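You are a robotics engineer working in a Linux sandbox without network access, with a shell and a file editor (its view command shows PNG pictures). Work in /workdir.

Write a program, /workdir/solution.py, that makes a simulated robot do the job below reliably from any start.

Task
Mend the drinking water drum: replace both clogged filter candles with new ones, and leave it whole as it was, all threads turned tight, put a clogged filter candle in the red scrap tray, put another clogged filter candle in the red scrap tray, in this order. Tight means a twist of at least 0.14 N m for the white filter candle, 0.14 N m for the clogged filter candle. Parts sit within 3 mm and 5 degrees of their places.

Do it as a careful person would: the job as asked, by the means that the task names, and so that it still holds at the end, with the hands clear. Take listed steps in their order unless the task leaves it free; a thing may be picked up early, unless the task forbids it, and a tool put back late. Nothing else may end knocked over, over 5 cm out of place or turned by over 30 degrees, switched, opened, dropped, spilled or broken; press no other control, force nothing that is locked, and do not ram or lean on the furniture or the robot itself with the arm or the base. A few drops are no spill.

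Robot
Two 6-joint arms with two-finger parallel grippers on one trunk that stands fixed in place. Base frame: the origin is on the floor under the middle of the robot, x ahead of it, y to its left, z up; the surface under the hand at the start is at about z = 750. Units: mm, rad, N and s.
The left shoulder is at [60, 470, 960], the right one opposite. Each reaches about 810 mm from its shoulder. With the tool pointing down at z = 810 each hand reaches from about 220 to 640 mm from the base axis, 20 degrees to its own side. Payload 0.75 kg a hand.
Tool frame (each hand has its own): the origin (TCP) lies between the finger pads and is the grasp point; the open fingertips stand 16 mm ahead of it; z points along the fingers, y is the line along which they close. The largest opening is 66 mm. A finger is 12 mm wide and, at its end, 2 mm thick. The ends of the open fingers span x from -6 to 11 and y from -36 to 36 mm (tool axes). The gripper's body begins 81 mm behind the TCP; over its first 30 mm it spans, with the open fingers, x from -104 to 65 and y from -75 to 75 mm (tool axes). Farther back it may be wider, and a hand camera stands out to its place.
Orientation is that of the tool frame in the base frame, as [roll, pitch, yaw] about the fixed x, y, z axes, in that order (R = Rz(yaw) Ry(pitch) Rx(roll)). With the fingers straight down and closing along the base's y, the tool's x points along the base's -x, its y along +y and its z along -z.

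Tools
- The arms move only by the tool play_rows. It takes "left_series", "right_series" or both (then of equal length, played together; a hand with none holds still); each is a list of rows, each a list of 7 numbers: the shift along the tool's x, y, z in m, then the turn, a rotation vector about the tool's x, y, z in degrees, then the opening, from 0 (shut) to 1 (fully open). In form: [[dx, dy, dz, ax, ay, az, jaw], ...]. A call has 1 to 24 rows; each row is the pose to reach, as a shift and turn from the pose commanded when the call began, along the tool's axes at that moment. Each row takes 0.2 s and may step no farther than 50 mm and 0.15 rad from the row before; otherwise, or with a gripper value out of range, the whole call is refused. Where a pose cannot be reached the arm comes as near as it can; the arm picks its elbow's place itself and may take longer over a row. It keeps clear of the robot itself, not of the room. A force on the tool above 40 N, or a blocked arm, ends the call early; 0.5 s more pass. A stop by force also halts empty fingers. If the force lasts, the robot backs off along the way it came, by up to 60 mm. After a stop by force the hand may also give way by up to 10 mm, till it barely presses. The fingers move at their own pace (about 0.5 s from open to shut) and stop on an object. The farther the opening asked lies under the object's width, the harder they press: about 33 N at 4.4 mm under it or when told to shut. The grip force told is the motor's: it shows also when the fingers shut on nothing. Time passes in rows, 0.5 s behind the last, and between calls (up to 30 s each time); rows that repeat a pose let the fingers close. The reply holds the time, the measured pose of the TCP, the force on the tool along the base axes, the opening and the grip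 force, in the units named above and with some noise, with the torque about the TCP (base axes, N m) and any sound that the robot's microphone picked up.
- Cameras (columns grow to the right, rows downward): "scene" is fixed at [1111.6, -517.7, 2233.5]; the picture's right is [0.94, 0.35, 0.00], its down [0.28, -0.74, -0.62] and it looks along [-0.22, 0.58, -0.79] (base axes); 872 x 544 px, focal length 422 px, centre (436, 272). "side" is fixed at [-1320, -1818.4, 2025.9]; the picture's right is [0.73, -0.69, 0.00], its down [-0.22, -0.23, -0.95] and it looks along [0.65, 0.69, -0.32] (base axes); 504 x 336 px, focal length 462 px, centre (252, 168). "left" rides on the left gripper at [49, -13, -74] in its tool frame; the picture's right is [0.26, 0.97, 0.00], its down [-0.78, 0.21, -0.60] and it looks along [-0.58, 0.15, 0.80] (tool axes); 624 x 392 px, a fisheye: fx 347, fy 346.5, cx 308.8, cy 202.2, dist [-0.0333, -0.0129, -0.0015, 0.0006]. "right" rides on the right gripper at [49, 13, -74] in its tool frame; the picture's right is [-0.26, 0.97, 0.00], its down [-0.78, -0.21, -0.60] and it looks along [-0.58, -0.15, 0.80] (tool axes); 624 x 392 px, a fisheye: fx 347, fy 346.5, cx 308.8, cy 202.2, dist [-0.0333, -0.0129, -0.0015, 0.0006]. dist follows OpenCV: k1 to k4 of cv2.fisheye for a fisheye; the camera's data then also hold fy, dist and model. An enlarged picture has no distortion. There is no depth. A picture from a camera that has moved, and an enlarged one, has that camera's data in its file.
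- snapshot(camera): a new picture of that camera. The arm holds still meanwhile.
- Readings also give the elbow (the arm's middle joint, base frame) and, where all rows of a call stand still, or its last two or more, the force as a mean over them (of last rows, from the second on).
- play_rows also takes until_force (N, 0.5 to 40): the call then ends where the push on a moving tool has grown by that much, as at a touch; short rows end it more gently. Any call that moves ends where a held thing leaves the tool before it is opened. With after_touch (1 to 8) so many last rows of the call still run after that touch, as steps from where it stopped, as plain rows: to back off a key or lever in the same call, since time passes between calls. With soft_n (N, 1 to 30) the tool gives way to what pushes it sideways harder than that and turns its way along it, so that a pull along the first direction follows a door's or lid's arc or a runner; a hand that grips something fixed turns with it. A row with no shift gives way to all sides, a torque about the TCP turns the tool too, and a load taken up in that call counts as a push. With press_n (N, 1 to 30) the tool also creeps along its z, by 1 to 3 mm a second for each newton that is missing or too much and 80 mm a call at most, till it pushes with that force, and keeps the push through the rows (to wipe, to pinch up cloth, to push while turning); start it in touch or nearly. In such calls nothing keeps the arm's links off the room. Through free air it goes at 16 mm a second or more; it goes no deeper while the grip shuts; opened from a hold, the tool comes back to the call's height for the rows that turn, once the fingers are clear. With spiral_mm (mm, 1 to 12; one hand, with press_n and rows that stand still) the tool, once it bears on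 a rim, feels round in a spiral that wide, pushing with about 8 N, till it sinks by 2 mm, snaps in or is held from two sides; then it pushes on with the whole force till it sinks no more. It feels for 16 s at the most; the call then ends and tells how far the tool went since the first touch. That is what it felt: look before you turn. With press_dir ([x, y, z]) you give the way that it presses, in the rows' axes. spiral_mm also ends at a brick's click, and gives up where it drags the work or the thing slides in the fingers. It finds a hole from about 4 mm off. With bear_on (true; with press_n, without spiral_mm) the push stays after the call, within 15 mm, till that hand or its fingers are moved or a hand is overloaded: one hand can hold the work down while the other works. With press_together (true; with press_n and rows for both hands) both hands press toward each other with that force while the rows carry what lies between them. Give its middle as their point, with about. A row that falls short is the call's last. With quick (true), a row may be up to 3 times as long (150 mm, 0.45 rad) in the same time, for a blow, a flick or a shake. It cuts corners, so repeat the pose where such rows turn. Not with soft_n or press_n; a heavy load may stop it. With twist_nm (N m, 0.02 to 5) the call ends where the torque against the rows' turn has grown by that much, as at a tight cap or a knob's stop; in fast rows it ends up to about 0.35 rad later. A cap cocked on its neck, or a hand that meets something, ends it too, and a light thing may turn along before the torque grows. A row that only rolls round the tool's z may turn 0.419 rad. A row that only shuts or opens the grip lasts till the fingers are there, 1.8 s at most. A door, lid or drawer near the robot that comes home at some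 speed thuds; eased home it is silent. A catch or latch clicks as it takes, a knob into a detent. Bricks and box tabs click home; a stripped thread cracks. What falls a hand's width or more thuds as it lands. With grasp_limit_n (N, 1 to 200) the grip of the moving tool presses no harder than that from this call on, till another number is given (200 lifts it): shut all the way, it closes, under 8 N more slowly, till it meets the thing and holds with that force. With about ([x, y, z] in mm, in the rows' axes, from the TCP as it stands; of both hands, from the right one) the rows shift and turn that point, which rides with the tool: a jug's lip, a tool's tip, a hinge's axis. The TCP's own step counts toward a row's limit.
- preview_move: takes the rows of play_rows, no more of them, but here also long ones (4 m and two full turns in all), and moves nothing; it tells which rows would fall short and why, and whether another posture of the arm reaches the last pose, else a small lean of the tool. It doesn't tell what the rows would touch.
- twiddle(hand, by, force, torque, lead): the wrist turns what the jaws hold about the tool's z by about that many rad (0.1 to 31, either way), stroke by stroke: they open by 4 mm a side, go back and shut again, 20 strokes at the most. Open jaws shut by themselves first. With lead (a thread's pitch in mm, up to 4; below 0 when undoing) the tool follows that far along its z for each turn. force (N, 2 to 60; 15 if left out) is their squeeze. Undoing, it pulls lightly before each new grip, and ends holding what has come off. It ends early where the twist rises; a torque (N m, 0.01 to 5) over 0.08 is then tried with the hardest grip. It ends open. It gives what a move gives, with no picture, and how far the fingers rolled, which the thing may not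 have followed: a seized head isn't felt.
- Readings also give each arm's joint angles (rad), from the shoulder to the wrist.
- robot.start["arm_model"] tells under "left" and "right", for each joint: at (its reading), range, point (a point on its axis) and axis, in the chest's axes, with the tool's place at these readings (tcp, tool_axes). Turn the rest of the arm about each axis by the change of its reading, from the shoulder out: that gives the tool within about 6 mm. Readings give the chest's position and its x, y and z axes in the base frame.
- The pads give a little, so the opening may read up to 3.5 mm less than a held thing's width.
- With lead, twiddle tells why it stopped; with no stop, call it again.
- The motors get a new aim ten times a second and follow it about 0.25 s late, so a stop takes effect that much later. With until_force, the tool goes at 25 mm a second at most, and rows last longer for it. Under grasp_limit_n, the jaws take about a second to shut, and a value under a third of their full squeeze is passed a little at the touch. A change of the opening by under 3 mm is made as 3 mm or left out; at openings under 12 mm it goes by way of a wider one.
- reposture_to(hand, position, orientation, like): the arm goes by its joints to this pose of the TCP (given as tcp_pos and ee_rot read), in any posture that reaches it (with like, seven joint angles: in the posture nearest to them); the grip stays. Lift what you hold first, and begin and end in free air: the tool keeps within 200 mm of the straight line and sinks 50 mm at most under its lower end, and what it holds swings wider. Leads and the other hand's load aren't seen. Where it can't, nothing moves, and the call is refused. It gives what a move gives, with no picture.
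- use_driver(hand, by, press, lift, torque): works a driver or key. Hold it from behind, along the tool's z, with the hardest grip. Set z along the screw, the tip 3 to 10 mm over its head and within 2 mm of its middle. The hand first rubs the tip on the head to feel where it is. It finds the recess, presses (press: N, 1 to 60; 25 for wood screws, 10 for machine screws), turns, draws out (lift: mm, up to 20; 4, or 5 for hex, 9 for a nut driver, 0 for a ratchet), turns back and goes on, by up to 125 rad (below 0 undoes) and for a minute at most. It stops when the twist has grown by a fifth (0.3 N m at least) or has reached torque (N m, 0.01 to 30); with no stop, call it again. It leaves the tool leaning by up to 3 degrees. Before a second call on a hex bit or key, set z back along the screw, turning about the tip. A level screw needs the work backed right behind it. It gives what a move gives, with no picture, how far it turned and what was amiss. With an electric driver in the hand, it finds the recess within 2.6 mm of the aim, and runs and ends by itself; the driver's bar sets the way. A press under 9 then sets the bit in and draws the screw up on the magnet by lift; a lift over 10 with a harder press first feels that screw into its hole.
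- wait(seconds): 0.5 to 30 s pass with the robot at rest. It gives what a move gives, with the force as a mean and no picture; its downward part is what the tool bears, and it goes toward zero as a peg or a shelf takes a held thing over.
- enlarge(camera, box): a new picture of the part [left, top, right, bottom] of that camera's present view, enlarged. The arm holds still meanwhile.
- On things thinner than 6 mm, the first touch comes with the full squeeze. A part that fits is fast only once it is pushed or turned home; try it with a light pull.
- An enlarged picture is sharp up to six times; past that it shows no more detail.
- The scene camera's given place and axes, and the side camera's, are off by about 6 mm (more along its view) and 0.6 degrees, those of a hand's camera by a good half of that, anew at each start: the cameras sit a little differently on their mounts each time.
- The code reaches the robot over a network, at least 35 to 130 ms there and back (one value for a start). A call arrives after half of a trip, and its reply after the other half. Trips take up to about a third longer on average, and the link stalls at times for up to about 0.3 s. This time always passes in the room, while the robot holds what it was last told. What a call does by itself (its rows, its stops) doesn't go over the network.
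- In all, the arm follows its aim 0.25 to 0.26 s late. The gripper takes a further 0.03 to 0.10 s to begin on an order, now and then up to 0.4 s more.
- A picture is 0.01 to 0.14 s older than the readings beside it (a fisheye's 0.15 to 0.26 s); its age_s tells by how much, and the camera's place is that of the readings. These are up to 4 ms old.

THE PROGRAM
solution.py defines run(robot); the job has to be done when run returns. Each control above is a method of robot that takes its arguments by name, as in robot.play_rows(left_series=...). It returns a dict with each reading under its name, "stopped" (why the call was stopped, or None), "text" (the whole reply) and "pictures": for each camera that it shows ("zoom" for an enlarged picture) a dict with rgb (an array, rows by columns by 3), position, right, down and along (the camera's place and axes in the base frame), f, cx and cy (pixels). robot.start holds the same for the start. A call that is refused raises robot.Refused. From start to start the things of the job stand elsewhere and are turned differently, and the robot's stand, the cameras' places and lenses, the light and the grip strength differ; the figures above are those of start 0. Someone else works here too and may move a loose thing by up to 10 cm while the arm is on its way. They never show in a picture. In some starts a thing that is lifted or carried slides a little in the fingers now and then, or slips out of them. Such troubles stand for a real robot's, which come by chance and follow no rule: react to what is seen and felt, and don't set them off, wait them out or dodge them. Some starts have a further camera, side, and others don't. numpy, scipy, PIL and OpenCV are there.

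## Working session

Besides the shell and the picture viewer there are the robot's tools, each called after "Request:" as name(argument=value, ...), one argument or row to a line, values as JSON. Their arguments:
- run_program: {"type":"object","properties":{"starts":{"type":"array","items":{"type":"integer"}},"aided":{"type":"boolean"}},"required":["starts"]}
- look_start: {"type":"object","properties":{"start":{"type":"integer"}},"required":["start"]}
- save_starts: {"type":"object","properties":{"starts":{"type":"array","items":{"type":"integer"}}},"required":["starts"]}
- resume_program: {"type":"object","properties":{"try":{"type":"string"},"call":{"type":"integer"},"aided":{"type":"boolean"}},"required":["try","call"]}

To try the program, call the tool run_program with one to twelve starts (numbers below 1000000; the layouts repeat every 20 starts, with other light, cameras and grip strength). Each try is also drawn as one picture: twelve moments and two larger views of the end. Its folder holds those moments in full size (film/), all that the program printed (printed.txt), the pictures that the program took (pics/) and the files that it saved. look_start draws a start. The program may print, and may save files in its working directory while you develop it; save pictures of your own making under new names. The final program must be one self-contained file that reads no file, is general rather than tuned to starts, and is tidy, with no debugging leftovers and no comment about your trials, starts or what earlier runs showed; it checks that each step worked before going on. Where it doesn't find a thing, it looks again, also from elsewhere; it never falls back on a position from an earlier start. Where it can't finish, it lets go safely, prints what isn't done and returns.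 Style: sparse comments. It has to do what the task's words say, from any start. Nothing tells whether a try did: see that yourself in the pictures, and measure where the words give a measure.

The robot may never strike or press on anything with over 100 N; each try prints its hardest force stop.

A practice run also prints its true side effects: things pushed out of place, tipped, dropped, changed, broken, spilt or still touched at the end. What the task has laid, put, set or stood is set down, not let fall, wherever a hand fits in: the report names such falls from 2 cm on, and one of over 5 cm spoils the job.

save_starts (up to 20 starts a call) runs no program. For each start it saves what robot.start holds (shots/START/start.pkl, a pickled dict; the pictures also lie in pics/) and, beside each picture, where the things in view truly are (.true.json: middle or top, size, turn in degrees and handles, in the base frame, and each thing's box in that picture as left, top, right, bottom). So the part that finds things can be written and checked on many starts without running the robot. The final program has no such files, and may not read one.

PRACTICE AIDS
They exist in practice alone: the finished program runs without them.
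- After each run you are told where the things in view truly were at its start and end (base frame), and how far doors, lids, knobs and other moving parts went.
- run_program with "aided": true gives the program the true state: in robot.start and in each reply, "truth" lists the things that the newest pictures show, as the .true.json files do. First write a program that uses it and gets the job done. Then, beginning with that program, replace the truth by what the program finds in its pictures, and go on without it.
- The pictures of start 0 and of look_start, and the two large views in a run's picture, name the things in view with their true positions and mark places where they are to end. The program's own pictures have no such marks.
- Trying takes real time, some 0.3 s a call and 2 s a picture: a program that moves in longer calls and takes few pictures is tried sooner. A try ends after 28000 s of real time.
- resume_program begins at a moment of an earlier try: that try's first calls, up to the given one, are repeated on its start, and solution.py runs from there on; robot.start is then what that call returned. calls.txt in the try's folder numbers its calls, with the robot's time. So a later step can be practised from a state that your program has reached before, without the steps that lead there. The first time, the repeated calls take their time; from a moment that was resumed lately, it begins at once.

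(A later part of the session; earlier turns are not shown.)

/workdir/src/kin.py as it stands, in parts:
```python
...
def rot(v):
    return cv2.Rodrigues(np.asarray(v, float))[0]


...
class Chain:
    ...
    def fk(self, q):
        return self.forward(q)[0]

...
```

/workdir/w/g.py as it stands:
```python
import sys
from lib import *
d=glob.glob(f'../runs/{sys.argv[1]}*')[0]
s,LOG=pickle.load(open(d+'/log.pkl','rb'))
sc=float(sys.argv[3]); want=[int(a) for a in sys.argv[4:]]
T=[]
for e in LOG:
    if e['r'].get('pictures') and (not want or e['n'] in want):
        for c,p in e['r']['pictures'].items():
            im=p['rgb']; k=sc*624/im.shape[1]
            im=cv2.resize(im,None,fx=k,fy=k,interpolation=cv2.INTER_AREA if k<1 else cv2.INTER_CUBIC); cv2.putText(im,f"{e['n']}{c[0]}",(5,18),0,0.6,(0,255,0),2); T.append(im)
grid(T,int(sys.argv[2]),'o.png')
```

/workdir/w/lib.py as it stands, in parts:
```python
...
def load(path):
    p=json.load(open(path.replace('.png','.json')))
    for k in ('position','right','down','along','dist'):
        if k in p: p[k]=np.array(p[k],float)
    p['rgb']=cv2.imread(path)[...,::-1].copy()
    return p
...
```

```bash
cd /workdir && cut -c1-250 runs/010_start8/log.txt | grep -v snapshot | sed 's/clogged/c/g' | head -150
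```

```text
#102 enlarge scene 
#103 t121.9 repo l 0  [437.2, 402.1, 988.0] q [0.13 0.1  1.69 0.09 1.35 0.03] F [17.2, -1.8, 0.3] M [-0.05, -0.25, 0.02] w 0.0
   truth [('c', [467.0, 406.0, 856.0], 112.0, 0), ('c', [477.0, 307.0, 849.0], -84.0, 0), ('filter ', [472.0, 357.0, 838.0], -84.0, 0)]
   T [440.12 404.26 988.45] [-0.01  0.   -1.  ] lag [-0.01  2.28 -0.49 -0.13 -0.02  0.37]
#105 t123.4 play l 4  [437.7, 407.0, 926.5] q [0.12 0.15 1.83 0.09 1.14 0.01] F [3.5, -1.5, 7.4] M [0.1, 0.32, -0.01] w 0.0
   truth [('c', [467.0, 406.0, 856.0], 112.0, 0), ('c', [477.0, 307.0, 849.0], -84.0, 0), ('filter ', [472.0, 357.0, 838.0], -84.0, 0)]
   T [440.21 407.99 926.5 ] [ 0. -0. -1.] lag [-0.14  0.15 -0.26  0.05  0.31 -0.12]
#107 t124.5 play l 2  [446.7, 407.0, 912.5] q [0.12 0.2  1.82 0.09 1.1  0.01] F [-17.9, 3.8, 8.1] M [0.01, 0.31, -0.02] w 0.0
   truth [('c', [474.0, 406.0, 856.0], 110.0, 0), ('c', [482.0, 306.0, 849.0], -86.0, 0), ('filter ', [478.0, 356.0, 838.0], -86.0, 0)]
   T [449.54 406.97 912.41] [ 0.01  0.   -1.  ] lag [-0.28 -0.6   0.96 -0.06  0.41 -0.36]
#109 t125.7 play l 3  [484.1, 410.3, 904.8] q [ 0.1   0.33  1.66  0.09  1.15 -0.01] F [-19.6, 1.2, 3.1] M [0.08, -0.35, -0.01] w 0.0
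#110 t126.7 play l 2  [484.1, 410.5, 905.0] q [ 0.1   0.33  1.66  0.09  1.15 -0.02] F [14.8, -3.0, 0.2] M [0.09, 0.3, -0.03] w 0.0
#111 t127.7 play l 2  [483.3, 413.0, 904.1] q [ 0.1   0.32  1.67  0.09  1.14 -0.02] F [19.3, -2.9, -0.5] M [0.03, 0.33, -0.06] w 0.0
#112 t128.7 play l 2  [484.2, 410.9, 906.8] q [ 0.1   0.32  1.67  0.09  1.15 -0.01] F [-1.4, 1.1, -8.4] M [-0.05, -0.35, 0.05] w 0.0
#113 t129.7 play l 2  [484.4, 411.0, 907.2] q [ 0.1   0.32  1.66  0.09  1.15 -0.01] F [3.6, -0.8, -7.6] M [-0.08, -0.31, 0.05] w 0.0
   truth [('c', [513.0, 405.0, 856.0], 100.0, 0), ('c', [505.0, 305.0, 849.0], -95.0, 0), ('filter ', [509.0, 355.0, 838.0], -95.0, 0)]
   T [486.74 409.67 906.93] [ 0.  0. -1.] lag [ 0.26  2.35  0.5  -0.1   0.    0.29]
#115 t130.7 play l 2  [473.8, 417.5, 906.8] q [ 0.09  0.28  1.72  0.09  1.12 -0.03] F [18.0, -3.5, -1.1] M [0.07, 0.34, -0.04] w 0.0
#116 t131.7 play l 2  [471.6, 418.3, 903.0] q [ 0.09  0.29  1.72  0.09  1.14 -0.02] F [-16.0, 1.8, -1.9] M [-0.04, -0.29, 0.03] w 0.0
#117 t132.7 play l 2  [472.6, 416.2, 907.4] q [ 0.09  0.28  1.72  0.09  1.13 -0.02] F [3.6, 0.5, -5.5] M [0.1, 0.27, -0.07] w 0.0
#118 t133.7 play l 2  [473.6, 416.3, 907.5] q [ 0.09  0.28  1.72  0.09  1.13 -0.02] F [-9.3, 2.6, 1.0] M [-0.09, 0.31, -0.02] w 0.0
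#119 t134.7 play l 2  [473.5, 416.3, 906.6] q [ 0.09  0.28  1.72  0.09  1.12 -0.02] F [4.4, -1.8, 5.8] M [0.08, 0.33, -0.02] w 0.0
   truth [('c', [513.0, 405.0, 856.0], 100.0, 0), ('c', [505.0, 305.0, 849.0], -95.0, 0), ('filter ', [509.0, 355.0, 838.0], -95.0, 0)]
   T [476.1  415.42 905.97] [ 0.01  0.   -1.  ] lag [ 0.14  0.12  0.09 -0.12 -0.05  0.01]
#121 t136.1 play l 4  [474.9, 416.3, 893.3] q [ 0.09  0.3   1.74  0.09  1.09 -0.02] F [2.7, -0.5, 6.8] M [0.05, 0.32, -0.05] w 0.0
   truth [('c', [513.0, 405.0, 856.0], 100.0, 0), ('c', [505.0, 305.0, 849.0], -95.0, 0), ('filter ', [509.0, 355.0, 838.0], -95.0, 0)]
   T [476.91 414.95 892.84] [ 0.01 -0.   -1.  ] lag [ 0.14  0.16 -0.14 -0.09  0.12  0.01]
OFF 6 [513. 405. 856.] [501. 405. 849.]
#123 t137.4 play l 3  [472.5, 416.5, 905.1] q [ 0.09  0.28  1.72  0.09  1.13 -0.02] F [-1.6, -0.7, -8.7] M [0.06, -0.33, 0.01] w 0.0
#124 t138.4 play l 2  [482.2, 410.0, 905.4] q [ 0.1   0.32  1.67  0.09  1.14 -0.01] F [-16.4, 1.5, -2.8] M [0.08, -0.36, -0.02] w 0.0
#125 t139.4 play l 2  [483.6, 409.1, 906.5] q [ 0.1   0.32  1.66  0.09  1.15 -0.01] F [-16.3, 2.1, -1.4] M [-0.13, -0.34, 0.07] w 0.0
   truth [('c', [513.0, 405.0, 856.0], 100.0, 0), ('c', [505.0, 305.0, 849.0], -95.0, 0), ('filter ', [509.0, 355.0, 838.0], -95.0, 0)]
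   T [485.86 408.06 905.91] [-0.  0. -1.] lag [-0.15  0.13  0.88  0.08 -0.1   0.09]
#127 t140.4 play l 2  [472.7, 413.4, 907.9] q [ 0.1   0.28  1.72  0.09  1.13 -0.02] F [17.5, -2.3, -1.1] M [0.12, 0.3, -0.01] w 0.0
#128 t141.4 play l 2  [472.5, 413.2, 907.4] q [ 0.1   0.28  1.72  0.09  1.13 -0.01] F [17.2, -1.3, -1.3] M [0.02, 0.34, -0.07] w 0.0
   truth [('c', [513.0, 405.0, 856.0], 100.0, 0), ('c', [505.0, 305.0, 849.0], -95.0, 0), ('filter ', [509.0, 355.0, 838.0], -95.0, 0)]
   T [474.76 412.57 906.39] [ 0. -0. -1.] lag [-0.42  2.2  -0.1   0.28  0.31 -0.46]
#130 t142.8 play l 4  [472.4, 412.2, 893.0] q [ 0.1   0.3   1.74  0.09  1.09 -0.01] F [3.9, -0.1, 6.5] M [-0.06, 0.34, -0.04] w 0.0
   truth [('c', [513.0, 405.0, 856.0], 100.0, 0), ('c', [505.0, 305.0, 849.0], -95.0, 0), ('filter ', [509.0, 355.0, 838.0], -95.0, 0)]
   T [474.53 411.77 892.21] [ 0.  0. -1.] lag [-0.3   0.06 -0.04  0.06  0.17 -0.18]
OFF 4 [513. 405. 856.] [501. 405. 849.]
#132 t144.1 play l 3  [472.9, 413.1, 906.8] q [ 0.1   0.29  1.72  0.09  1.13 -0.01] F [-3.8, -1.3, -9.0] M [0.06, -0.31, 0.06] w 0.0
#133 t145.1 play l 2  [483.9, 407.2, 907.1] q [ 0.11  0.32  1.66  0.09  1.15 -0.01] F [-19.9, 2.9, -0.2] M [0.07, -0.29, 0.02] w 0.0
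#134 t146.1 play l 2  [484.0, 407.2, 907.0] q [ 0.11  0.32  1.66  0.09  1.15 -0.  ] F [-10.7, 0.6, 2.1] M [0.01, 0.1, -0.02] w 0.0
#135 t147.1 play l 2  [484.1, 407.7, 907.0] q [ 0.1   0.32  1.67  0.1   1.15 -0.01] F [14.4, -2.8, -1.4] M [0.05, 0.12, -0.03] w 0.0
   truth [('c', [514.0, 405.0, 856.0], 100.0, 0), ('c', [505.0, 305.0, 849.0], -95.0, 0), ('filter ', [509.0, 355.0, 838.0], -95.0, 0)]
   T [486.23 406.71 905.95] [ 0.   -0.01 -1.  ] lag [ 0.26  2.14  0.    0.09  0.07 -0.22]
#137 t148.1 play l 2  [473.0, 412.3, 905.5] q [ 0.1   0.29  1.72  0.09  1.13 -0.01] F [17.6, -1.9, -1.7] M [-0.07, 0.33, -0.04] w 0.0
#138 t149.1 play l 2  [471.2, 410.1, 906.7] q [0.11 0.28 1.72 0.09 1.13 0.  ] F [16.9, -1.7, -3.3] M [0.03, -0.13, 0.02] w 0.0
   truth [('c', [514.0, 405.0, 856.0], 100.0, 0), ('c', [505.0, 305.0, 849.0], -95.0, 0), ('filter ', [509.0, 355.0, 838.0], -95.0, 0)]
   T [473.09 409.22 906.13] [ 0.  0. -1.] lag [-0.1   2.33 -0.14 -0.19  0.06  0.16]
#140 t150.6 play l 4  [471.5, 410.0, 893.1] q [ 0.11  0.3   1.74  0.09  1.09 -0.01] F [3.3, -2.3, 7.1] M [0.08, 0.32, -0.01] w 0.0
   truth [('c', [514.0, 405.0, 856.0], 100.0, 0), ('c', [505.0, 305.0, 849.0], -95.0, 0), ('filter ', [509.0, 355.0, 838.0], -95.0, 0)]
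   T [473.59 408.59 891.91] [-0.  0. -1.] lag [ 0.34  0.27 -0.25 -0.34  0.23  0.32]
OFF 2.5 [514. 405. 856.] [501. 405. 849.]
#142 t151.9 play l 3  [471.8, 411.1, 906.5] q [ 0.1   0.28  1.72  0.1   1.13 -0.01] F [-2.5, -0.3, -10.1] M [0.07, -0.34, 0.04] w 0.0
#143 t152.9 play l 2  [483.4, 407.0, 905.5] q [ 0.11  0.32  1.67  0.09  1.14 -0.  ] F [-16.4, 2.0, -2.3] M [-0.1, -0.27, 0.01] w 0.0
#144 t153.8 play l 2  [483.7, 406.9, 906.1] q [0.11 0.33 1.66 0.09 1.16 0.  ] F [-19.5, 3.4, -3.4] M [-0.11, -0.26, 0.08] w 0.0
#145 t154.8 play l 2  [483.6, 406.7, 906.2] q [0.11 0.33 1.66 0.09 1.16 0.  ] F [17.7, 0.3, -0.1] M [0.09, 0.35, -0.06] w 0.0
   truth [('c', [514.0, 405.0, 856.0], 100.0, 0), ('c', [505.0, 305.0, 849.0], -95.0, 0), ('filter ', [510.0, 355.0, 838.0], -95.0, 0)]
   T [485.92 405.38 905.3 ] [-0.  0. -1.] lag [-0.25  2.55 -0.33 -0.45  0.35  0.29]
#147 t155.9 play l 2  [471.5, 404.8, 906.8] q [0.12 0.28 1.72 0.09 1.13 0.  ] F [19.1, -0.7, -1.2] M [0.1, 0.29, -0.12] w 0.0
#148 t156.9 play l 2  [470.6, 406.1, 905.9] q [0.11 0.28 1.73 0.1  1.12 0.  ] F [12.9, -2.6, -3.2] M [-0.06, 0.0, 0.01] w 0.0
#149 t157.9 play l 2  [472.9, 407.0, 907.4] q [0.11 0.28 1.72 0.09 1.12 0.  ] F [-16.4, 2.4, -1.7] M [-0.08, -0.07, 0.04] w 0.0
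#150 t158.8 play l 2  [471.6, 406.2, 906.7] q [0.11 0.29 1.71 0.09 1.13 0.  ] F [-13.6, 1.6, -1.4] M [-0.01, -0.32, 0.05] w 0.0
#151 t159.8 play l 2  [472.8, 405.1, 907.4] q [0.12 0.28 1.71 0.09 1.13 0.  ] F [18.1, -1.5, -0.7] M [-0.07, 0.32, 0.05] w 0.0
   truth [('c', [514.0, 405.0, 856.0], 100.0, 0), ('c', [505.0, 305.0, 849.0], -95.0, 0), ('filter ', [510.0, 355.0, 838.0], -95.0, 0)]
   T [475.41 403.64 907.34] [ 0.01  0.   -1.  ] lag [-0.13  2.6  -0.41 -0.    0.19 -0.14]
#153 t161.5 play l 5  [469.6, 405.9, 892.7] q [0.11 0.3  1.75 0.1  1.09 0.  ] F [3.3, -0.7, 6.6] M [0.12, 0.3, -0.04] w 0.0
   truth [('c', [514.0, 405.0, 856.0], 100.0, 0), ('c', [505.0, 305.0, 849.0], -95.0, 0), ('filter ', [510.0, 355.0, 838.0], -95.0, 0)]
   T [472.1  405.44 892.24] [-0. -0. -1.] lag [-0.02  0.19 -0.22 -0.12  0.21 -0.25]
OFF 0 [514. 405. 856.] [501. 405. 849.]
#155 t163.5 play l 7  [469.3, 406.1, 890.9] q [0.11 0.3  1.75 0.1  1.08 2.78] F [4.0, -0.8, 4.9] M [0.06, 0.28, -0.06] w 0.0
   truth [('c', [514.0, 405.0, 856.0], 100.0, 0), ('c', [505.0, 305.0, 849.0], -95.0, 0), ('filter ', [510.0, 355.0, 838.0], -95.0, 0)]
   T [471.2  405.04 889.81] [-0.01 -0.01 -1.  ] lag [-0.02  0.31  0.12  0.05 -0.19 -0.85]
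#157 t167.2 play l 15 {'twist_nm': 0.12} [468.9, 406.9, 889.5] q [ 0.11  0.3   1.75  0.1   1.08 -2.87] F [2.0, 0.1, 3.2] M [-0.04, 0.21, 0.03] w 0.0
   truth [('c', [514.0, 405.0, 856.0], 100.0, 0), ('c', [505.0, 305.0, 849.0], -95.0, 0), ('filter ', [510.0, 355.0, 838.0], -95.0, 0)]
   T [471.22 405.62 888.71] [-0.01 -0.01 -1.  ] lag [-0.08  0.42  0.18 -0.01 -0.3   0.54]
#159 t168.6 play l 2  [468.8, 406.1, 889.6] q [ 0.11  0.3   1.75  0.1   1.08 -2.88] F [-4.5, -0.2, 2.6] M [-0.03, -0.3, 0.06] w 59.4
   truth [('c', [507.0, 413.0, 856.0], 97.0, 0), ('c', [494.0, 314.0, 849.0], -98.0, 0)]
   T [471.14 405.09 888.71] [-0.01 -0.01 -1.  ] lag [-0.08  0.42  0.18  0.17 -0.3  -0.03]
#161 t172.3 play l 15  [468.3, 406.4, 889.6] q [0.11 0.3  1.75 0.1  1.08 2.76] F [-1.4, 0.6, 0.9] M [-0.12, -0.2, -0.43] w 59.1
#162 t173.6 play l 2  [468.2, 406.1, 889.6] q [0.11 0.3  1.75 0.1  1.08 2.79] F [-2.7, -0.9, 2.1] M [0.06, -0.21, 0.0] w 0.0
#163 t177.4 play l 15 {'twist_nm': 0.12} [467.9, 406.6, 888.9] q [ 0.11  0.3   1.75  0.1   1.08 -2.87] F [-8.6, -0.4, 0.8] M [0.06, -0.24, 0.01] w 0.0
   truth [('c', [375.0, 444.0, 855.0], -176.0, 0), ('c', [472.0, 469.0, 849.0], 14.0, 0), ('filter ', [424.0, 457.0, 838.0], 14.0, 0)]
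   T [470.33 405.57 888.3 ] [-0.01 -0.01 -1.  ] lag [-0.08  0.48  0.18  0.05 -0.07  0.25]
#165 t183.3 play l 2  [468.4, 407.6, 889.1] q [ 0.11  0.3   1.75  0.1   1.08 -2.88] F [-3.7, 2.0, 4.1] M [-0.7, -0.35, -0.06] w 43.5
   truth [('c', [377.0, 442.0, 856.0], -177.0, 0), ('c', [474.0, 466.0, 849.0], 14.0, 0)]
   T [470.54 406.92 888.3 ] [-0.01 -0.   -1.  ] lag [-0.19  0.48  0.18 -0.12 -0.07 -0.03]
#167 t186.9 play l 15  [468.1, 405.5, 889.8] q [0.11 0.3  1.75 0.1  1.09 2.76] F [-2.4, 2.4, 6.2] M [-0.79, 0.07, -0.51] w 45.1
#168 t188.1 play l 2  [468.8, 405.9, 889.6] q [0.11 0.3  1.75 0.1  1.08 2.79] F [2.8, -0.5, 5.0] M [-0.05, 0.32, 0.01] w 0.0
#169 t191.7 play l 15 {'twist_nm': 0.12} [468.2, 406.6, 888.9] q [ 0.11  0.3   1.75  0.1   1.08 -2.86] F [-0.7, 0.6, 2.5] M [-0.07, 0.13, 0.02] w 0.0
   truth [('c', [415.0, 487.0, 855.0], 147.0, 0), ('c', [508.0, 449.0, 849.0], -23.0, 0), ('filter ', [462.0, 468.0, 838.0], -23.0, 0)]
   T [470.74 405.63 888.29] [-0.01 -0.   -1.  ] lag [-0.02  0.48  0.18 -0.12 -0.19  0.77]
#171 t193.1 play l 2  [468.3, 408.4, 888.9] q [ 0.11  0.3   1.75  0.09  1.08 -2.88] F [0.1, 1.9, 3.1] M [-0.15, 0.2, -0.01] w 58.9
   truth [('c', [415.0, 482.0, 855.0], 148.0, 0), ('c', [507.0, 445.0, 849.0], -22.0, 0)]
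   T [470.62 407.45 888.29] [-0.01 -0.   -1.  ] lag [-0.19  0.48  0.18 -0.29 -0.07  0.02]
#173 t196.9 play l 15  [468.4, 403.7, 889.5] q [0.12 0.3  1.75 0.1  1.08 2.76] F [0.8, -1.7, 4.6] M [0.09, -0.03, -0.59] w 58.3
#174 t198.3 play l 2  [468.8, 406.3, 889.3] q [0.11 0.3  1.75 0.1  1.08 2.8 ] F [3.8, -0.4, 3.8] M [-0.04, 0.29, -0.01] w 0.0
#175 t201.8 play l 15 {'twist_nm': 0.12} [468.3, 406.6, 888.6] q [ 0.11  0.3   1.75  0.1   1.08 -2.87] F [-3.8, 0.8, 1.4] M [0.09, -0.15, 0.0] w 0.0
   truth [('c', [565.0, 372.0, 855.0], 6.0, 0), ('c', [470.0, 343.0, 849.0], -163.0, 0), ('filter ', [518.0, 357.0, 838.0], -163.0, 0)]
   T [470.34 405.69 888.3 ] [-0.01 -0.   -1.  ] lag [-0.02  0.48  0.18 -0.12 -0.07  0.54]
#177 t207.7 play l 2  [467.7, 405.3, 889.3] q [ 0.12  0.3   1.75  0.09  1.09 -2.88] F [-0.3, -0.9, 3.8] M [0.88, 0.23, 0.0] w 42.4
   truth [('c', [561.0, 376.0, 856.0], 5.0, 0), ('c', [465.0, 349.0, 849.0], -165.0, 0)]
   T [469.91 404.62 888.57] [-0.01 -0.   -1.  ] lag [ 0.21  0.48  0.12 -0.29  0.1   0.02]
#179 t211.4 play l 15  [470.6, 405.5, 890.4] q [0.12 0.3  1.75 0.09 1.07 2.78] F [11.7, -3.4, 6.5] M [1.01, -0.02, -0.22] w 43.7
#180 t212.6 play l 2  [468.5, 405.7, 890.2] q [0.12 0.3  1.75 0.1  1.08 2.79] F [-1.7, -0.4, 1.7] M [0.04, -0.29, 0.03] w 0.0
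#181 t216.2 play l 15 {'twist_nm': 0.12} [467.5, 406.2, 889.3] q [ 0.11  0.3   1.75  0.1   1.09 -2.87] F [-8.8, 0.3, 0.1] M [0.02, -0.32, 0.0] w 0.0
   truth [('c', [529.0, 326.0, 855.0], -31.0, 0), ('c', [435.0, 361.0, 849.0], 160.0, 0), ('filter ', [482.0, 343.0, 838.0], 160.0, 0)]
   T [469.9 405.4 888.3] [-0.01 -0.   -1.  ] lag [-0.02  0.48  0.18 -0.01  0.04  0.43]
#183 t217.6 play l 2  [467.2, 403.1, 889.2] q [ 0.12  0.3   1.75  0.1   1.09 -2.87] F [-6.4, -2.0, 2.3] M [0.16, -0.09, 0.07] w 58.6
   truth [('c', [526.0, 333.0, 855.0], -31.0, 0), ('c', [432.0, 368.0, 849.0], 159.0, 0)]
   T [469.41 402.35 888.3 ] [-0.01 -0.01 -1.  ] lag [0.38 0.48 0.18 0.05 0.04 0.37]
#185 t221.2 play l 15  [468.6, 406.0, 889.6] q [0.11 0.3  1.75 0.1  1.08 2.76] F [0.3, -1.9, 0.6] M [0.07, -0.18, -0.5] w 58.6
#186 t222.6 play l 2  [468.6, 405.8, 889.5] q [0.11 0.3  1.75 0.1  1.08 2.79] F [-0.7, -0.6, 2.0] M [0.07, -0.03, -0.09] w 0.0
#187 t226.2 play l 15 {'twist_nm': 0.12} [468.6, 406.5, 888.8] q [ 0.11  0.3   1.75  0.1   1.08 -2.87] F [3.0, -0.3, 3.0] M [0.05, 0.2, -0.01] w 0.0
   truth [('c', [369.0, 443.0, 855.0], -178.0, 0), ('c', [466.0, 465.0, 849.0], 13.0, 0), ('filter ', [418.0, 454.0, 838.0], 13.0, 0)]
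   T [470.69 405.28 888.3 ] [-0.01 -0.01 -1.  ] lag [-0.02  0.48  0.18 -0.01 -0.19  0.54]
#189 t232.0 play l 2  [468.5, 407.3, 889.1] q [ 0.11  0.3   1.75  0.1   1.08 -2.88] F [-5.8, 1.2, 2.1] M [-0.68, -0.66, -0.11] w 38.3
   truth [('c', [370.0, 441.0, 856.0], -178.0, 0), ('c', [468.0, 462.0, 849.0], 12.0, 0)]
   T [470.79 406.34 888.56] [-0.01 -0.01 -1.  ] lag [-0.19  0.48  0.12  0.05 -0.07 -0.43]
#191 t235.7 play l 15  [468.2, 405.1, 889.2] q [0.11 0.3  1.75 0.1  1.09 2.76] F [1.5, 0.2, 5.8] M [-0.53, 0.15, -0.51] w 39.2
#192 t236.9 play l 2  [468.5, 405.6, 889.0] q [0.11 0.3  1.75 0.1  1.09 2.79] F [2.9, -0.2, 2.7] M [-0.04, 0.33, -0.03] w 0.0
#193 t240.5 play l 15 {'twist_nm': 0.12} [467.8, 406.4, 888.5] q [ 0.11  0.31  1.75  0.1   1.09 -2.87] F [-2.1, 1.5, 2.3] M [0.0, 0.17, 0.0] w 0.0
   truth [('c', [409.0, 491.0, 855.0], 146.0, 0), ('c', [500.0, 450.0, 849.0], -24.0, 0), ('filter ', [454.0, 470.0, 838.0], -24.0, 0)]
   T [470.15 405.78 887.74] [-0.01 -0.   -1.  ] lag [-0.08  0.59  0.12 -0.01  0.04  0.37]
#195 t242.0 play l 2  [468.1, 409.0, 888.4] q [ 0.11  0.31  1.75  0.09  1.09 -2.88] F [3.1, 1.4, 3.2] M [0.0, 0.33, 0.0] w 58.6
   truth [('c', [412.0, 484.0, 855.0], 145.0, 0), ('c', [502.0, 443.0, 849.0], -25.0, 0)]
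   T [470.18 408.17 887.47] [-0.01 -0.   -1.  ] lag [-0.31  0.59  0.18 -0.24  0.04  0.02]
#197 t245.6 play l 15  [467.6, 403.2, 889.0] q [0.12 0.31 1.75 0.1  1.09 2.76] F [1.9, -1.4, 10.0] M [0.27, 0.32, -0.43] w 58.6
#198 t247.0 play l 2  [467.9, 404.7, 888.5] q [0.12 0.31 1.75 0.09 1.08 2.8 ] F [-2.2, -0.9, 1.5] M [-0.06, 0.1, -0.01] w 0.0
```

```bash
cd /workdir && ls runs/010_start8 runs/010_start8/pics | head -30; head -c 1500 runs/010_start8/printed.txt; sed -n 60,110p runs/010_start8/calls.txt | tr '\n' ';'; python3 - <<'E'
import pickle
s,log=pickle.load(open('/workdir/runs/010_start8/log.pkl','rb')); print(s['text']); print(s.get('truth'))
E
cd w && python3 g.py 010 3 0.8 101 102 104
```

```text
runs/010_start8:
calls.txt
film
film.png
log.pkl
log.txt
pics
printed.txt
solution.py

runs/010_start8/pics:
126_left.json
126_left.png
127_zoom.json
127_zoom.png
129_left.json
129_left.png
131_left.json
131_left.png
133_left.json
133_left.png
140_left.json
140_left.png
147_left.json
147_left.png
149_left.json
149_left.png
153_left.json
153_left.png
157_left.json
60 66.9 s play_rows;61 68.4 s play_rows;62 72.6 s play_rows;63 72.6 s snapshot;64 73.4 s play_rows;65 77.6 s play_rows;66 79.1 s play_rows;67 83.0 s play_rows;68 83.1 s snapshot;69 84.1 s play_rows;70 88.1 s play_rows;71 89.6 s play_rows;72 93.6 s play_rows;73 94.7 s play_rows;74 96.1 s play_rows;75 100.9 s reposture_to;76 101.9 s play_rows;77 103.3 s play_rows;78 104.5 s play_rows;79 104.6 s snapshot;80 105.8 s play_rows;81 106.8 s play_rows;82 106.8 s snapshot;83 107.8 s play_rows;84 109.0 s play_rows;85 110.0 s play_rows;86 110.0 s snapshot;87 111.0 s play_rows;88 112.2 s play_rows;89 113.2 s play_rows;90 113.2 s snapshot;91 115.1 s play_rows;92 115.1 s snapshot;93 116.2 s play_rows;94 116.3 s snapshot;95 117.3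 s play_rows;96 118.2 s play_rows;97 118.3 s snapshot;98 119.3 s play_rows;99 119.3 s snapshot;100 120.5 s play_rows;101 120.6 s snapshot;102 121.0 s enlarge;103 121.9 s reposture_to;104 122.0 s snapshot;105 123.4 s play_rows;106 123.5 s snapshot;107 124.5 s play_rows;108 124.5 s snapshot;109 125.7 s play_rows;110 126.7 s play_rows;taken
[{'name': 'drum lid', 'centre': [654.0, 524.0, 780.0], 'size': [226.0, 226.0, 43.0], 'yaw': -85.0, 'tilt': 0, 'foot_top_z': [759.0, 802.0]}, {'name': 'white filter candle', 'centre': [385.0, -95.0, 826.0], 'size': [52.0, 52.0, 127.0], 'yaw': -90.0, 'tilt': 0, 'foot_top_z': [763.0, 890.0]}, {'name': 'white filter candle', 'centre': [385.0, -185.0, 826.0], 'size': [52.0, 52.0, 127.0], 'yaw': -90.0, 'tilt': 0, 'foot_top_z': [763.0, 890.0]}, {'name': 'clogged filter candle', 'centre': [467.0, 406.0, 856.0], 'size': [52.0, 52.0, 127.0], 'yaw': 112.0, 'tilt': 0, 'foot_top_z': [792.0, 919.0]}, {'name': 'clogged filter candle', 'centre': [477.0, 307.0, 849.0], 'size': [52.0, 52.0, 127.0], 'yaw': -84.0, 'tilt': 0, 'foot_top_z': [785.0, 912.0]}, {'name': 'scrap', 'top': [523.0, -135.0, 763.0], 'size': [214.0, 164.0], 'yaw': -90.0}, {'name': 'filter drum', 'centre': [472.0, 357.0, 838.0], 'size': [223.0, 223.0, 158.0], 'yaw': -84.0, 'tilt': 0, 'foot_top_z': [759.0, 917.0]}, {'name': 'filter board', 'centre': [615.0, 150.0, 762.0], 'size': [870.0, 560.0, 25.0], 'yaw': -90.0, 'tilt': 0, 'foot_top_z': [750.0, 775.0]}, {'name': 'red scrap tray', 'centre': [523.0, -135.0, 786.0], 'size': [220.0, 170.0, 55.0], 'yaw': -90.0, 'tilt': 0, 'foot_top_z': [759.0, 814.0]}, {'name': 'filter leaflet', 'centre': [796.0, 144.0, 892.0], 'size': [420.0, 193.0, 265.0], 'yaw': -90.0, 'tilt': 0, 'foot_top_z': [759.0, 1024.0]}]
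```

View /workdir/runs/010_start8/film.png

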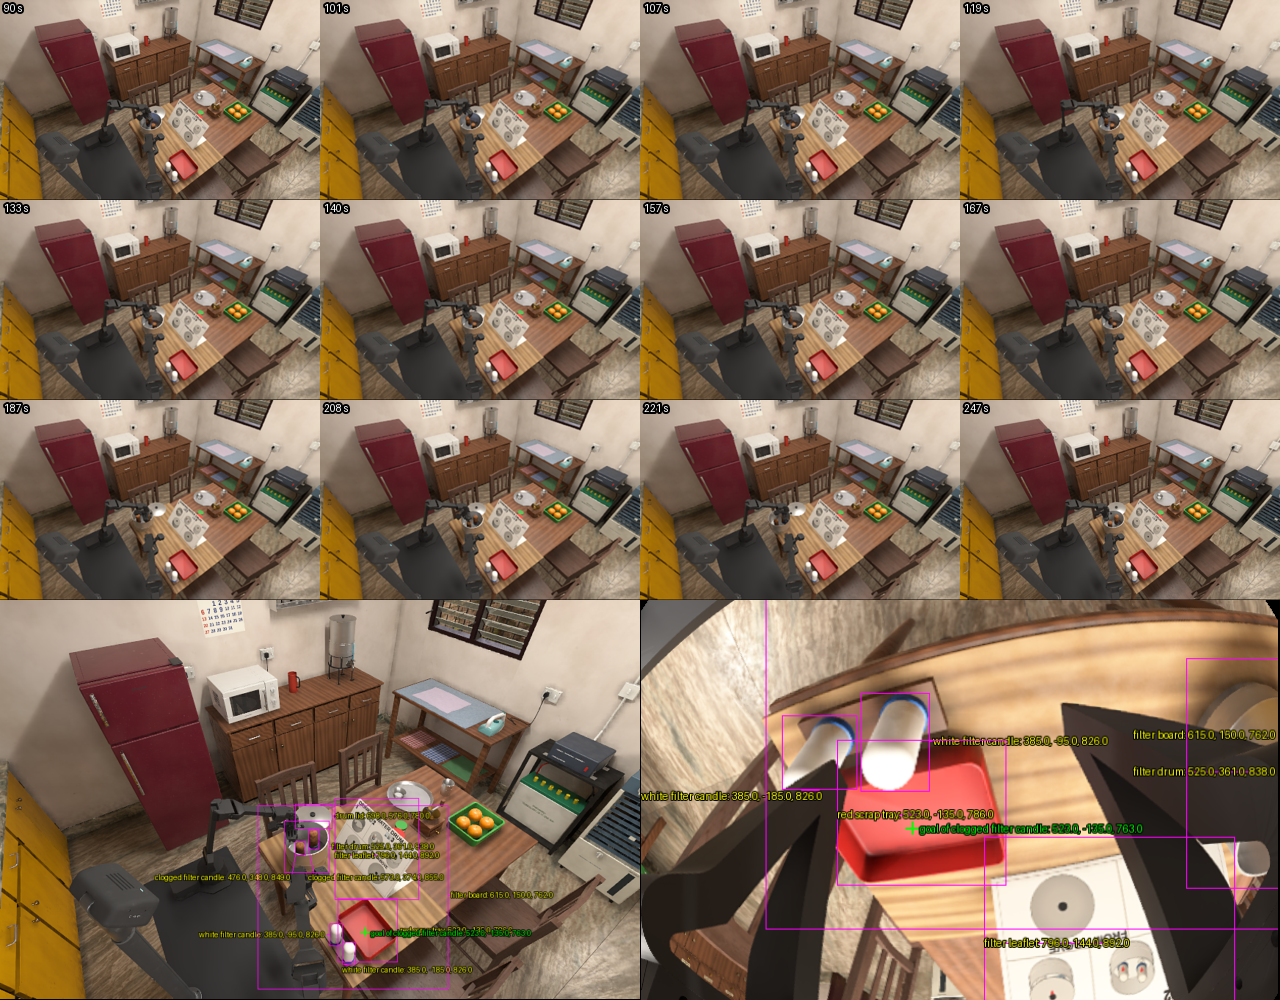

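View /workdir/w/o.png

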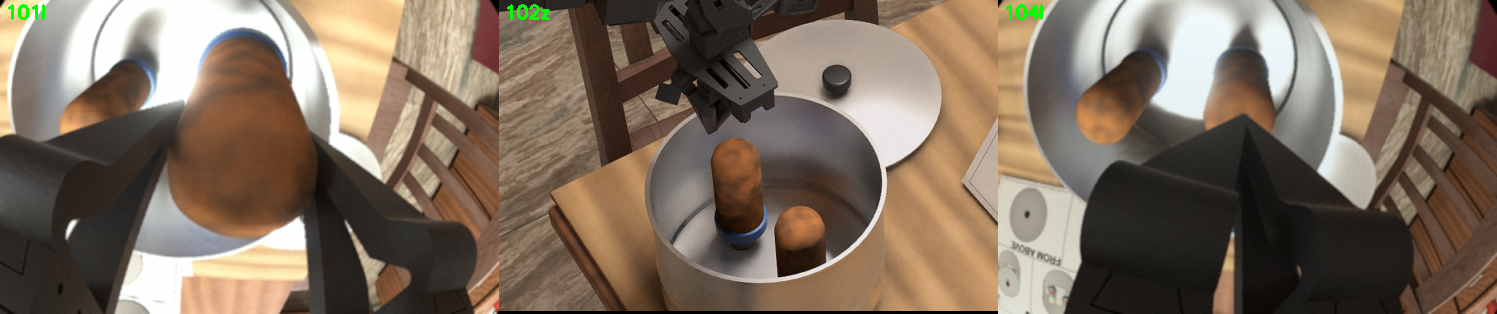

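```bash
cd /workdir; cd w && cat > t8.py <<'E'
import sys; sys.path.insert(0,'../src')
from kin import *
import pickle
np.set_printoptions(precision=3,suppress=True,linewidth=200)
for n in range(20):
    s=pickle.load(open(f'../shots/{n}/start.pkl','rb'))
    import json,glob
    th={}
    for f in glob.glob(f'../shots/{n}/pics/*.true.json'):
        for o in json.load(open(f))['things']: th[o['name']]=o.get('centre')
    print(n,th.get('drum lid'),th.get('red scrap tray'),list(s['pictures']),s['chest position'],s['left_tcp_pos'],s['right_tcp_pos'])
for side in ('left','right'):
    c=Chain(s,side); print(c.q0,c.limits.T)
    R, p = np.eye(3), np.zeros(3)
    for axis, point, turn in zip(c.axes, c.points, -c.q0):
        a=R@axis; pt=R@point+p; print(a,pt)
        R = R @ rot(axis * turn); p = pt - R @ point
    print(c.fk(np.zeros(6)))
E
python3 t8.py
```

```text
0 [430.0, 250.0, 930.0] [473.0, -235.0, 786.0] ['scene', 'right', 'left', 'side'] [0.2, -0.0, 959.9] [315.3, 162.0, 1057.6] [278.2, -81.8, 1056.2]
1 [430.0, 150.0, 930.0] [473.0, -335.0, 786.0] ['scene', 'right', 'left', 'side'] [0.2, 0.0, 960.0] [281.2, 73.0, 1096.1] [352.9, -224.3, 1057.4]
2 [530.0, 250.0, 930.0] [573.0, -235.0, 786.0] ['scene', 'right', 'left', 'side'] [0.1, -0.0, 960.2] [356.5, 218.7, 1057.3] [272.9, -98.3, 1057.2]
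3 [430.0, 150.0, 930.0] [473.0, -335.0, 786.0] ['scene', 'right', 'left', 'side'] [0.1, 0.1, 960.0] [359.4, 677.1, 1042.4] [350.0, -229.5, 1057.6]
4 [430.0, 250.0, 930.0] [473.0, -235.0, 786.0] ['scene', 'right', 'left', 'side'] [-0.1, 0.0, 959.9] [315.1, 161.7, 1057.2] [272.4, -100.2, 1098.1]
5 [480.0, 350.0, 930.0] [523.0, -135.0, 786.0] ['scene', 'right', 'left', 'side'] [0.0, 0.2, 960.0] [294.3, 296.6, 1184.8] [287.7, -37.8, 1055.6]
6 [430.0, 200.0, 930.0] [473.0, -285.0, 786.0] ['scene', 'right', 'left', 'side'] [-0.2, -0.1, 959.9] [329.3, 131.4, 1057.0] [311.9, -168.9, 1121.2]
7 [430.0, 350.0, 930.0] [473.0, -135.0, 786.0] ['scene', 'right', 'left', 'side'] [-0.2, -0.2, 960.0] [285.5, 210.2, 1134.2] [288.0, -33.7, 1079.2]
8 [480.0, 350.0, 930.0] [523.0, -135.0, 786.0] ['scene', 'right', 'left', 'side'] [0.3, 0.1, 960.0] [327.3, 260.9, 1113.5] [289.4, -7.3, 1055.8]
9 [430.0, 250.0, 930.0] [473.0, -235.0, 786.0] ['scene', 'right', 'left', 'side'] [-0.1, -0.1, 959.9] [260.2, 128.3, 1080.7] [276.5, -87.4, 1056.8]
10 [530.0, 150.0, 930.0] None ['scene', 'right', 'left', 'side'] [-0.0, -0.1, 960.2] [354.0, 685.1, 1045.3] [260.8, -126.7, 1112.2]
11 [480.0, 200.0, 930.0] [523.0, -285.0, 786.0] ['scene', 'right', 'left', 'side'] [0.1, 0.2, 960.0] [325.4, 141.0, 1057.3] [272.9, -98.9, 1057.0]
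12 [530.0, 300.0, 930.0] [573.0, -185.0, 786.0] ['scene', 'right', 'left', 'side'] [-0.0, -0.1, 960.1] [279.6, 761.6, 1075.2] [282.9, -64.3, 1056.3]
13 [430.0, 150.0, 930.0] [473.0, -335.0, 786.0] ['scene', 'right', 'left', 'side'] [-0.0, -0.2, 960.0] [285.4, 53.5, 1056.5] [311.3, -168.8, 1113.8]
14 [430.0, 200.0, 930.0] [473.0, -285.0, 786.0] ['scene', 'right', 'left', 'side'] [-0.1, 0.0, 960.1] [326.2, 138.1, 1057.7] [260.9, -126.2, 1082.2]
15 [480.0, 150.0, 930.0] [523.0, -335.0, 786.0] ['scene', 'right', 'left', 'side'] [-0.2, -0.1, 960.0] [356.5, 681.1, 1045.5] [362.7, -208.0, 1058.4]
16 [530.0, 300.0, 930.0] [573.0, -185.0, 786.0] ['scene', 'right', 'left', 'side'] [0.0, 0.1, 959.8] [332.1, 254.9, 1098.9] [279.2, -77.9, 1056.5]
17 [430.0, 250.0, 930.0] [473.0, -235.0, 786.0] ['scene', 'right', 'left', 'side'] [-0.1, 0.0, 960.0] [326.0, 139.2, 1057.4] [283.9, -60.2, 1055.9]
18 [530.0, 250.0, 930.0] [573.0, -235.0, 786.0] ['scene', 'right', 'left', 'side'] [0.1, 0.1, 960.0] [305.7, 738.2, 1046.4] [278.9, -78.7, 1056.9]
19 [530.0, 350.0, 930.0] [573.0, -135.0, 786.0] ['scene', 'right', 'left', 'side'] [-0.2, 0.0, 960.2] [201.1, 698.4, 1121.7] [289.3, -15.1, 1055.6]
[-1.017 -0.264  1.647  0.     1.786 -1.018] [[-3.054 -1.815  0.035 -3.054 -1.833 -3.054]
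 [ 3.054  1.222  3.107  3.054  2.199  3.054]]
[ 0.  0. -1.] [ 59.612 470.024 912.2  ]
[-0.  1.  0.] [ 59.612 470.024 960.2  ]
[-0.  1.  0.] [ 119.18   470.107 1260.153]
[ 0.  0. -1.] [ 119.156  470.047 1460.152]
[-0.  1.  0.] [ 119.098  470.086 1560.177]
[ 0. -0. -1.] [ 119.181  470.068 1664.917]
[[   1.       0.      -0.001  119.039]
 [  -0.       1.       0.     470.154]
 [   0.001   -0.       1.    1759.948]
 [   0.       0.       0.       1.   ]]
[1.103 0.633 0.638 0.001 1.885 1.101] [[-3.054 -1.815  0.035 -3.054 -1.833 -3.054]
 [ 3.054  1.222  3.107  3.054  2.199  3.054]]
[0. 0. 1.] [  59.988 -469.976  912.1  ]
[-0.  1.  0.] [  59.988 -469.976  960.2  ]
[-0.  1. -0.] [ 119.553 -469.922 1260.235]
[ 0. -0.  1.] [ 119.638 -469.939 1460.146]
[-0.  1. -0.] [ 119.605 -469.97  1560.196]
[0. 0. 1.] [ 119.663 -469.946 1664.907]
[[   1.      -0.001   -0.001  119.59 ]
 [   0.001    1.       0.    -469.884]
 [   0.001   -0.       1.    1759.915]
 [   0.       0.       0.       1.   ]]
```

```bash
cd /workdir/w && sed -i 's/for i in range(N): print(.   .,qs\[i\],/for i in range(N): print("   ",(qs[i]-qs[i-1]).round(2),/' t6.py && time python3 t6.py
```

```text
005_start8 left med 0.27 dq [ 2.32  0.79 -1.24 -5.19  1.01  0.1 ] mount [2.37 0.49 0.1 ] [ 0.07  0.01 -0.02] ex [ 920.36  219.    764.87  365.69 1022.32  113.76    0.65  814.38]
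    [ 0.01 -0.02 -0.02 -0.    0.01  0.  ] [ 0.2 -0.3 -0.1  0.1  0.2  0.5] [2.3 1.2 4.4]
    [-0.19  0.05 -0.1   0.    0.07 -0.5 ] [ 0.2 -0.1  0.   0.2 -0.   0.6] [2.4 0.9 2.4]
    [ 0.29  0.13 -0.16  0.    0.03  0.99] [-0.3  0.1  0.1 -0.2  0.  -0.7] [3.7 3.  0.7]
    [-0.36  0.08 -0.11 -0.01  0.03 -1.68] [-0.1 -0.1 -0.1  0.1 -0.1  0.2] [2.4 1.  2.3]
    [ 0.3  -0.    0.07  0.   -0.25  2.99] [ 0.1  0.1  0.  -0.1  0.  -0.2] [ 1.5 -1.6  0.4]
    [-0.15  0.01  0.02 -0.   -0.21 -4.69] [ 0.1  0.1 -0.3 -0.1  0.   0.2] [ 2.2 -3.7  1.8]
    [-0.    0.    0.    0.   -0.    5.79] [ 0.2  0.  -0.2 -0.2 -0.1 -0.1] [ 2.1 -4.3  1.5]
    [ 0.1  -0.23  0.29 -0.    0.31 -2.89] [-0.2  0.1 -0.1 -0.1  0.   0.1] [4.5 3.5 2.2]
    [ 0.19  0.05 -0.01 -0.3  -0.22  1.08] [ 0.1  0.1  0.3 -0.   0.4 -0.3] [ 2.7 -1.5  4.5]
    [-0.48 -0.05  0.08  0.61 -0.02 -2.18] [-0.1 -0.1  0.1 -0.2 -0.3  0.2] [ 0.6  2.7 -3.4]
    [ 0.29 -0.01 -0.06 -0.31  0.23  1.1 ] [-0.2  0.1  0.   0.4 -0.1 -0.5] [3.9 2.1 1.6]
005_start8 right med 0.14 dq [ 1.53  1.01 -0.79 -4.44  0.21  0.88] mount [-3.64  1.15 -1.65] [-0.4  -0.09 -0.02] ex [ 918.37  219.04  764.57  370.6  1022.07  113.05   -0.2   813.67]
    [ 0.01  0.04 -0.02  0.    0.01 -0.  ] [ 0.1 -0.  -0.1  0.   0.1  0.4] [ 3.7  0.6 -3. ]
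    [-0.14 -0.07  0.01 -0.    0.05  0.49] [ 0.5  0.1  0.  -0.1 -0.1 -0.8] [ 2.9  2.5 -4.7]
    [ 0.26  0.13 -0.16 -0.    0.   -0.99] [-0.3 -0.1  0.1 -0.   0.2  0.2] [ 4.7 -1.1 -3.4]
    [-0.34 -0.22  0.38  0.   -0.14 -0.7 ] [ 0.1  0.  -0.1  0.2 -0.1  0.2] [ 5.   0.  -2.8]
    [ 0.11 -0.1   0.3   0.   -0.9   4.09] [-0.   0.   0.  -0.1 -0.  -0.2] [-0.3  6.1 -3.9]
    [ 0.   -0.    0.   -0.    0.   -5.79] [-0.   0.1 -0.1 -0.  -0.   0.1] [ 0.   6.3 -4.1]
    [ 0.02 -0.28  0.64 -0.03 -0.72  5.82] [-0.2 -0.1  0.1  0.   0.   0. ] [-5.6 11.  -3.2]
    [ 0.07  0.49 -1.16  0.03  1.69 -2.92] [-0.1 -0.1  0.1 -0.  -0.   0.1] [ 4.7 -0.6 -3.7]
005_start2 left med 0.27 dq [-1.57  0.68 -1.09  3.17  1.41  2.76] mount [-3.42  0.52 -0.29] [ 0.24  0.27 -0.04] ex [ 920.17  219.01  764.63  366.34 1022.29  113.82    0.54  813.66]
    [ 0.01 -0.    0.   -0.01 -0.    0.02] [ 0.  -0.2  0.2  0.1  0.2  0.6] [-1.7  1.4  1.6]
    [-0.15  0.02 -0.09  0.    0.07 -0.5 ] [0.1 0.1 0.  0.  0.  0.9] [-0.3  0.2 -0.5]
    [ 0.22  0.28 -0.45 -0.    0.17  0.99] [-0.2 -0.1  0.  -0.1  0.2 -0.8] [1.1 6.1 1. ]
    [-0.3  -0.    0.05  0.   -0.02 -1.69] [ 0.1  0.1 -0.  -0.1 -0.1  0.6] [-0.1  2.5 -0.8]
    [ 0.24  0.07 -0.08  0.   -0.18  2.99] [-0.2 -0.1 -0.1  0.   0.  -0.2] [1.4 5.5 1.1]
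    [-0.14 -0.03  0.14 -0.   -0.26 -4.69] [ 0.1  0.  -0.2 -0.1  0.   0.1] [ 0.7  4.  -0.7]
    [-0.   -0.   -0.01  0.    0.    5.79] [ 0.2  0.1 -0.1 -0.1 -0.1 -0.4] [ 0.9  3.6 -0.9]
    [ 0.13 -0.3   0.43 -0.    0.21 -2.89] [-0.2  0.  -0.  -0.  -0.1  0.2] [1.5 2.1 0.7]
    [ 0.13  0.05 -0.04 -0.29 -0.21  1.01] [-0.  -0.   0.1  0.1  0.1 -0.5] [-0.1  3.8 -3.6]
    [-0.38 -0.1   0.18  0.59 -0.06 -2.06] [ 0.2  0.2  0.1 -0.2 -0.1  0.3] [1.7 0.8 1.5]
    [ 0.25  0.01 -0.12 -0.29  0.26  1.04] [-0.2  0.   0.   0.3 -0.1 -0.7] [0.6 0.8 0.9]
005_start2 right med 0.18 dq [ 0.24  1.2  -2.85 -1.48  3.61 -0.33] mount [-2.22 -0.45  1.42] [ 0.19  0.06 -0.01] ex [ 919.77  220.3   764.02  373.08 1021.94  113.06   -0.11  814.02]
    [ 0.01 -0.   -0.01 -0.    0.    0.  ] [ 0.2 -0.2  0.   0.1  0.2  0.2] [-0.9 -2.4  7.3]
    [-0.15  0.   -0.09 -0.    0.1   0.49] [ 0.3  0.1 -0.  -0.  -0.1 -0.3] [-0.5 -1.3  5. ]
    [ 0.29  0.04  0.03  0.   -0.08 -0.99] [-0.4 -0.1  0.  -0.1  0.1  0.1] [ 3.  -6.5  5.8]
    [-0.37 -0.06  0.13 -0.   -0.04 -0.7 ] [ 0.   0.1 -0.1  0.  -0.1 -0. ] [ 1.5 -2.4  5.5]
    [ 0.16 -0.15  0.36  0.01 -0.91  4.08] [ 0.1 -0.1  0.1  0.1  0.1 -0. ] [1.6 1.3 1.5]
    [ 0.   -0.    0.   -0.01 -0.01 -5.78] [ 0.1 -0.   0.1  0.1  0.   0. ] [2.5 1.  1.7]
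    [-0.03 -0.28  0.63  0.01 -0.7   5.78] [-0.1  0.3 -0.1 -0.2 -0.1 -0.2] [ 7.3  5.2 -0.3]
    [ 0.1   0.45 -1.06 -0.01  1.64 -2.89] [-0.2 -0.1  0.   0.1 -0.1  0.2] [ 1.8 -4.4  6.5]
real	0m59.768s
user	1m3.926s
sys	0m1.254s
```

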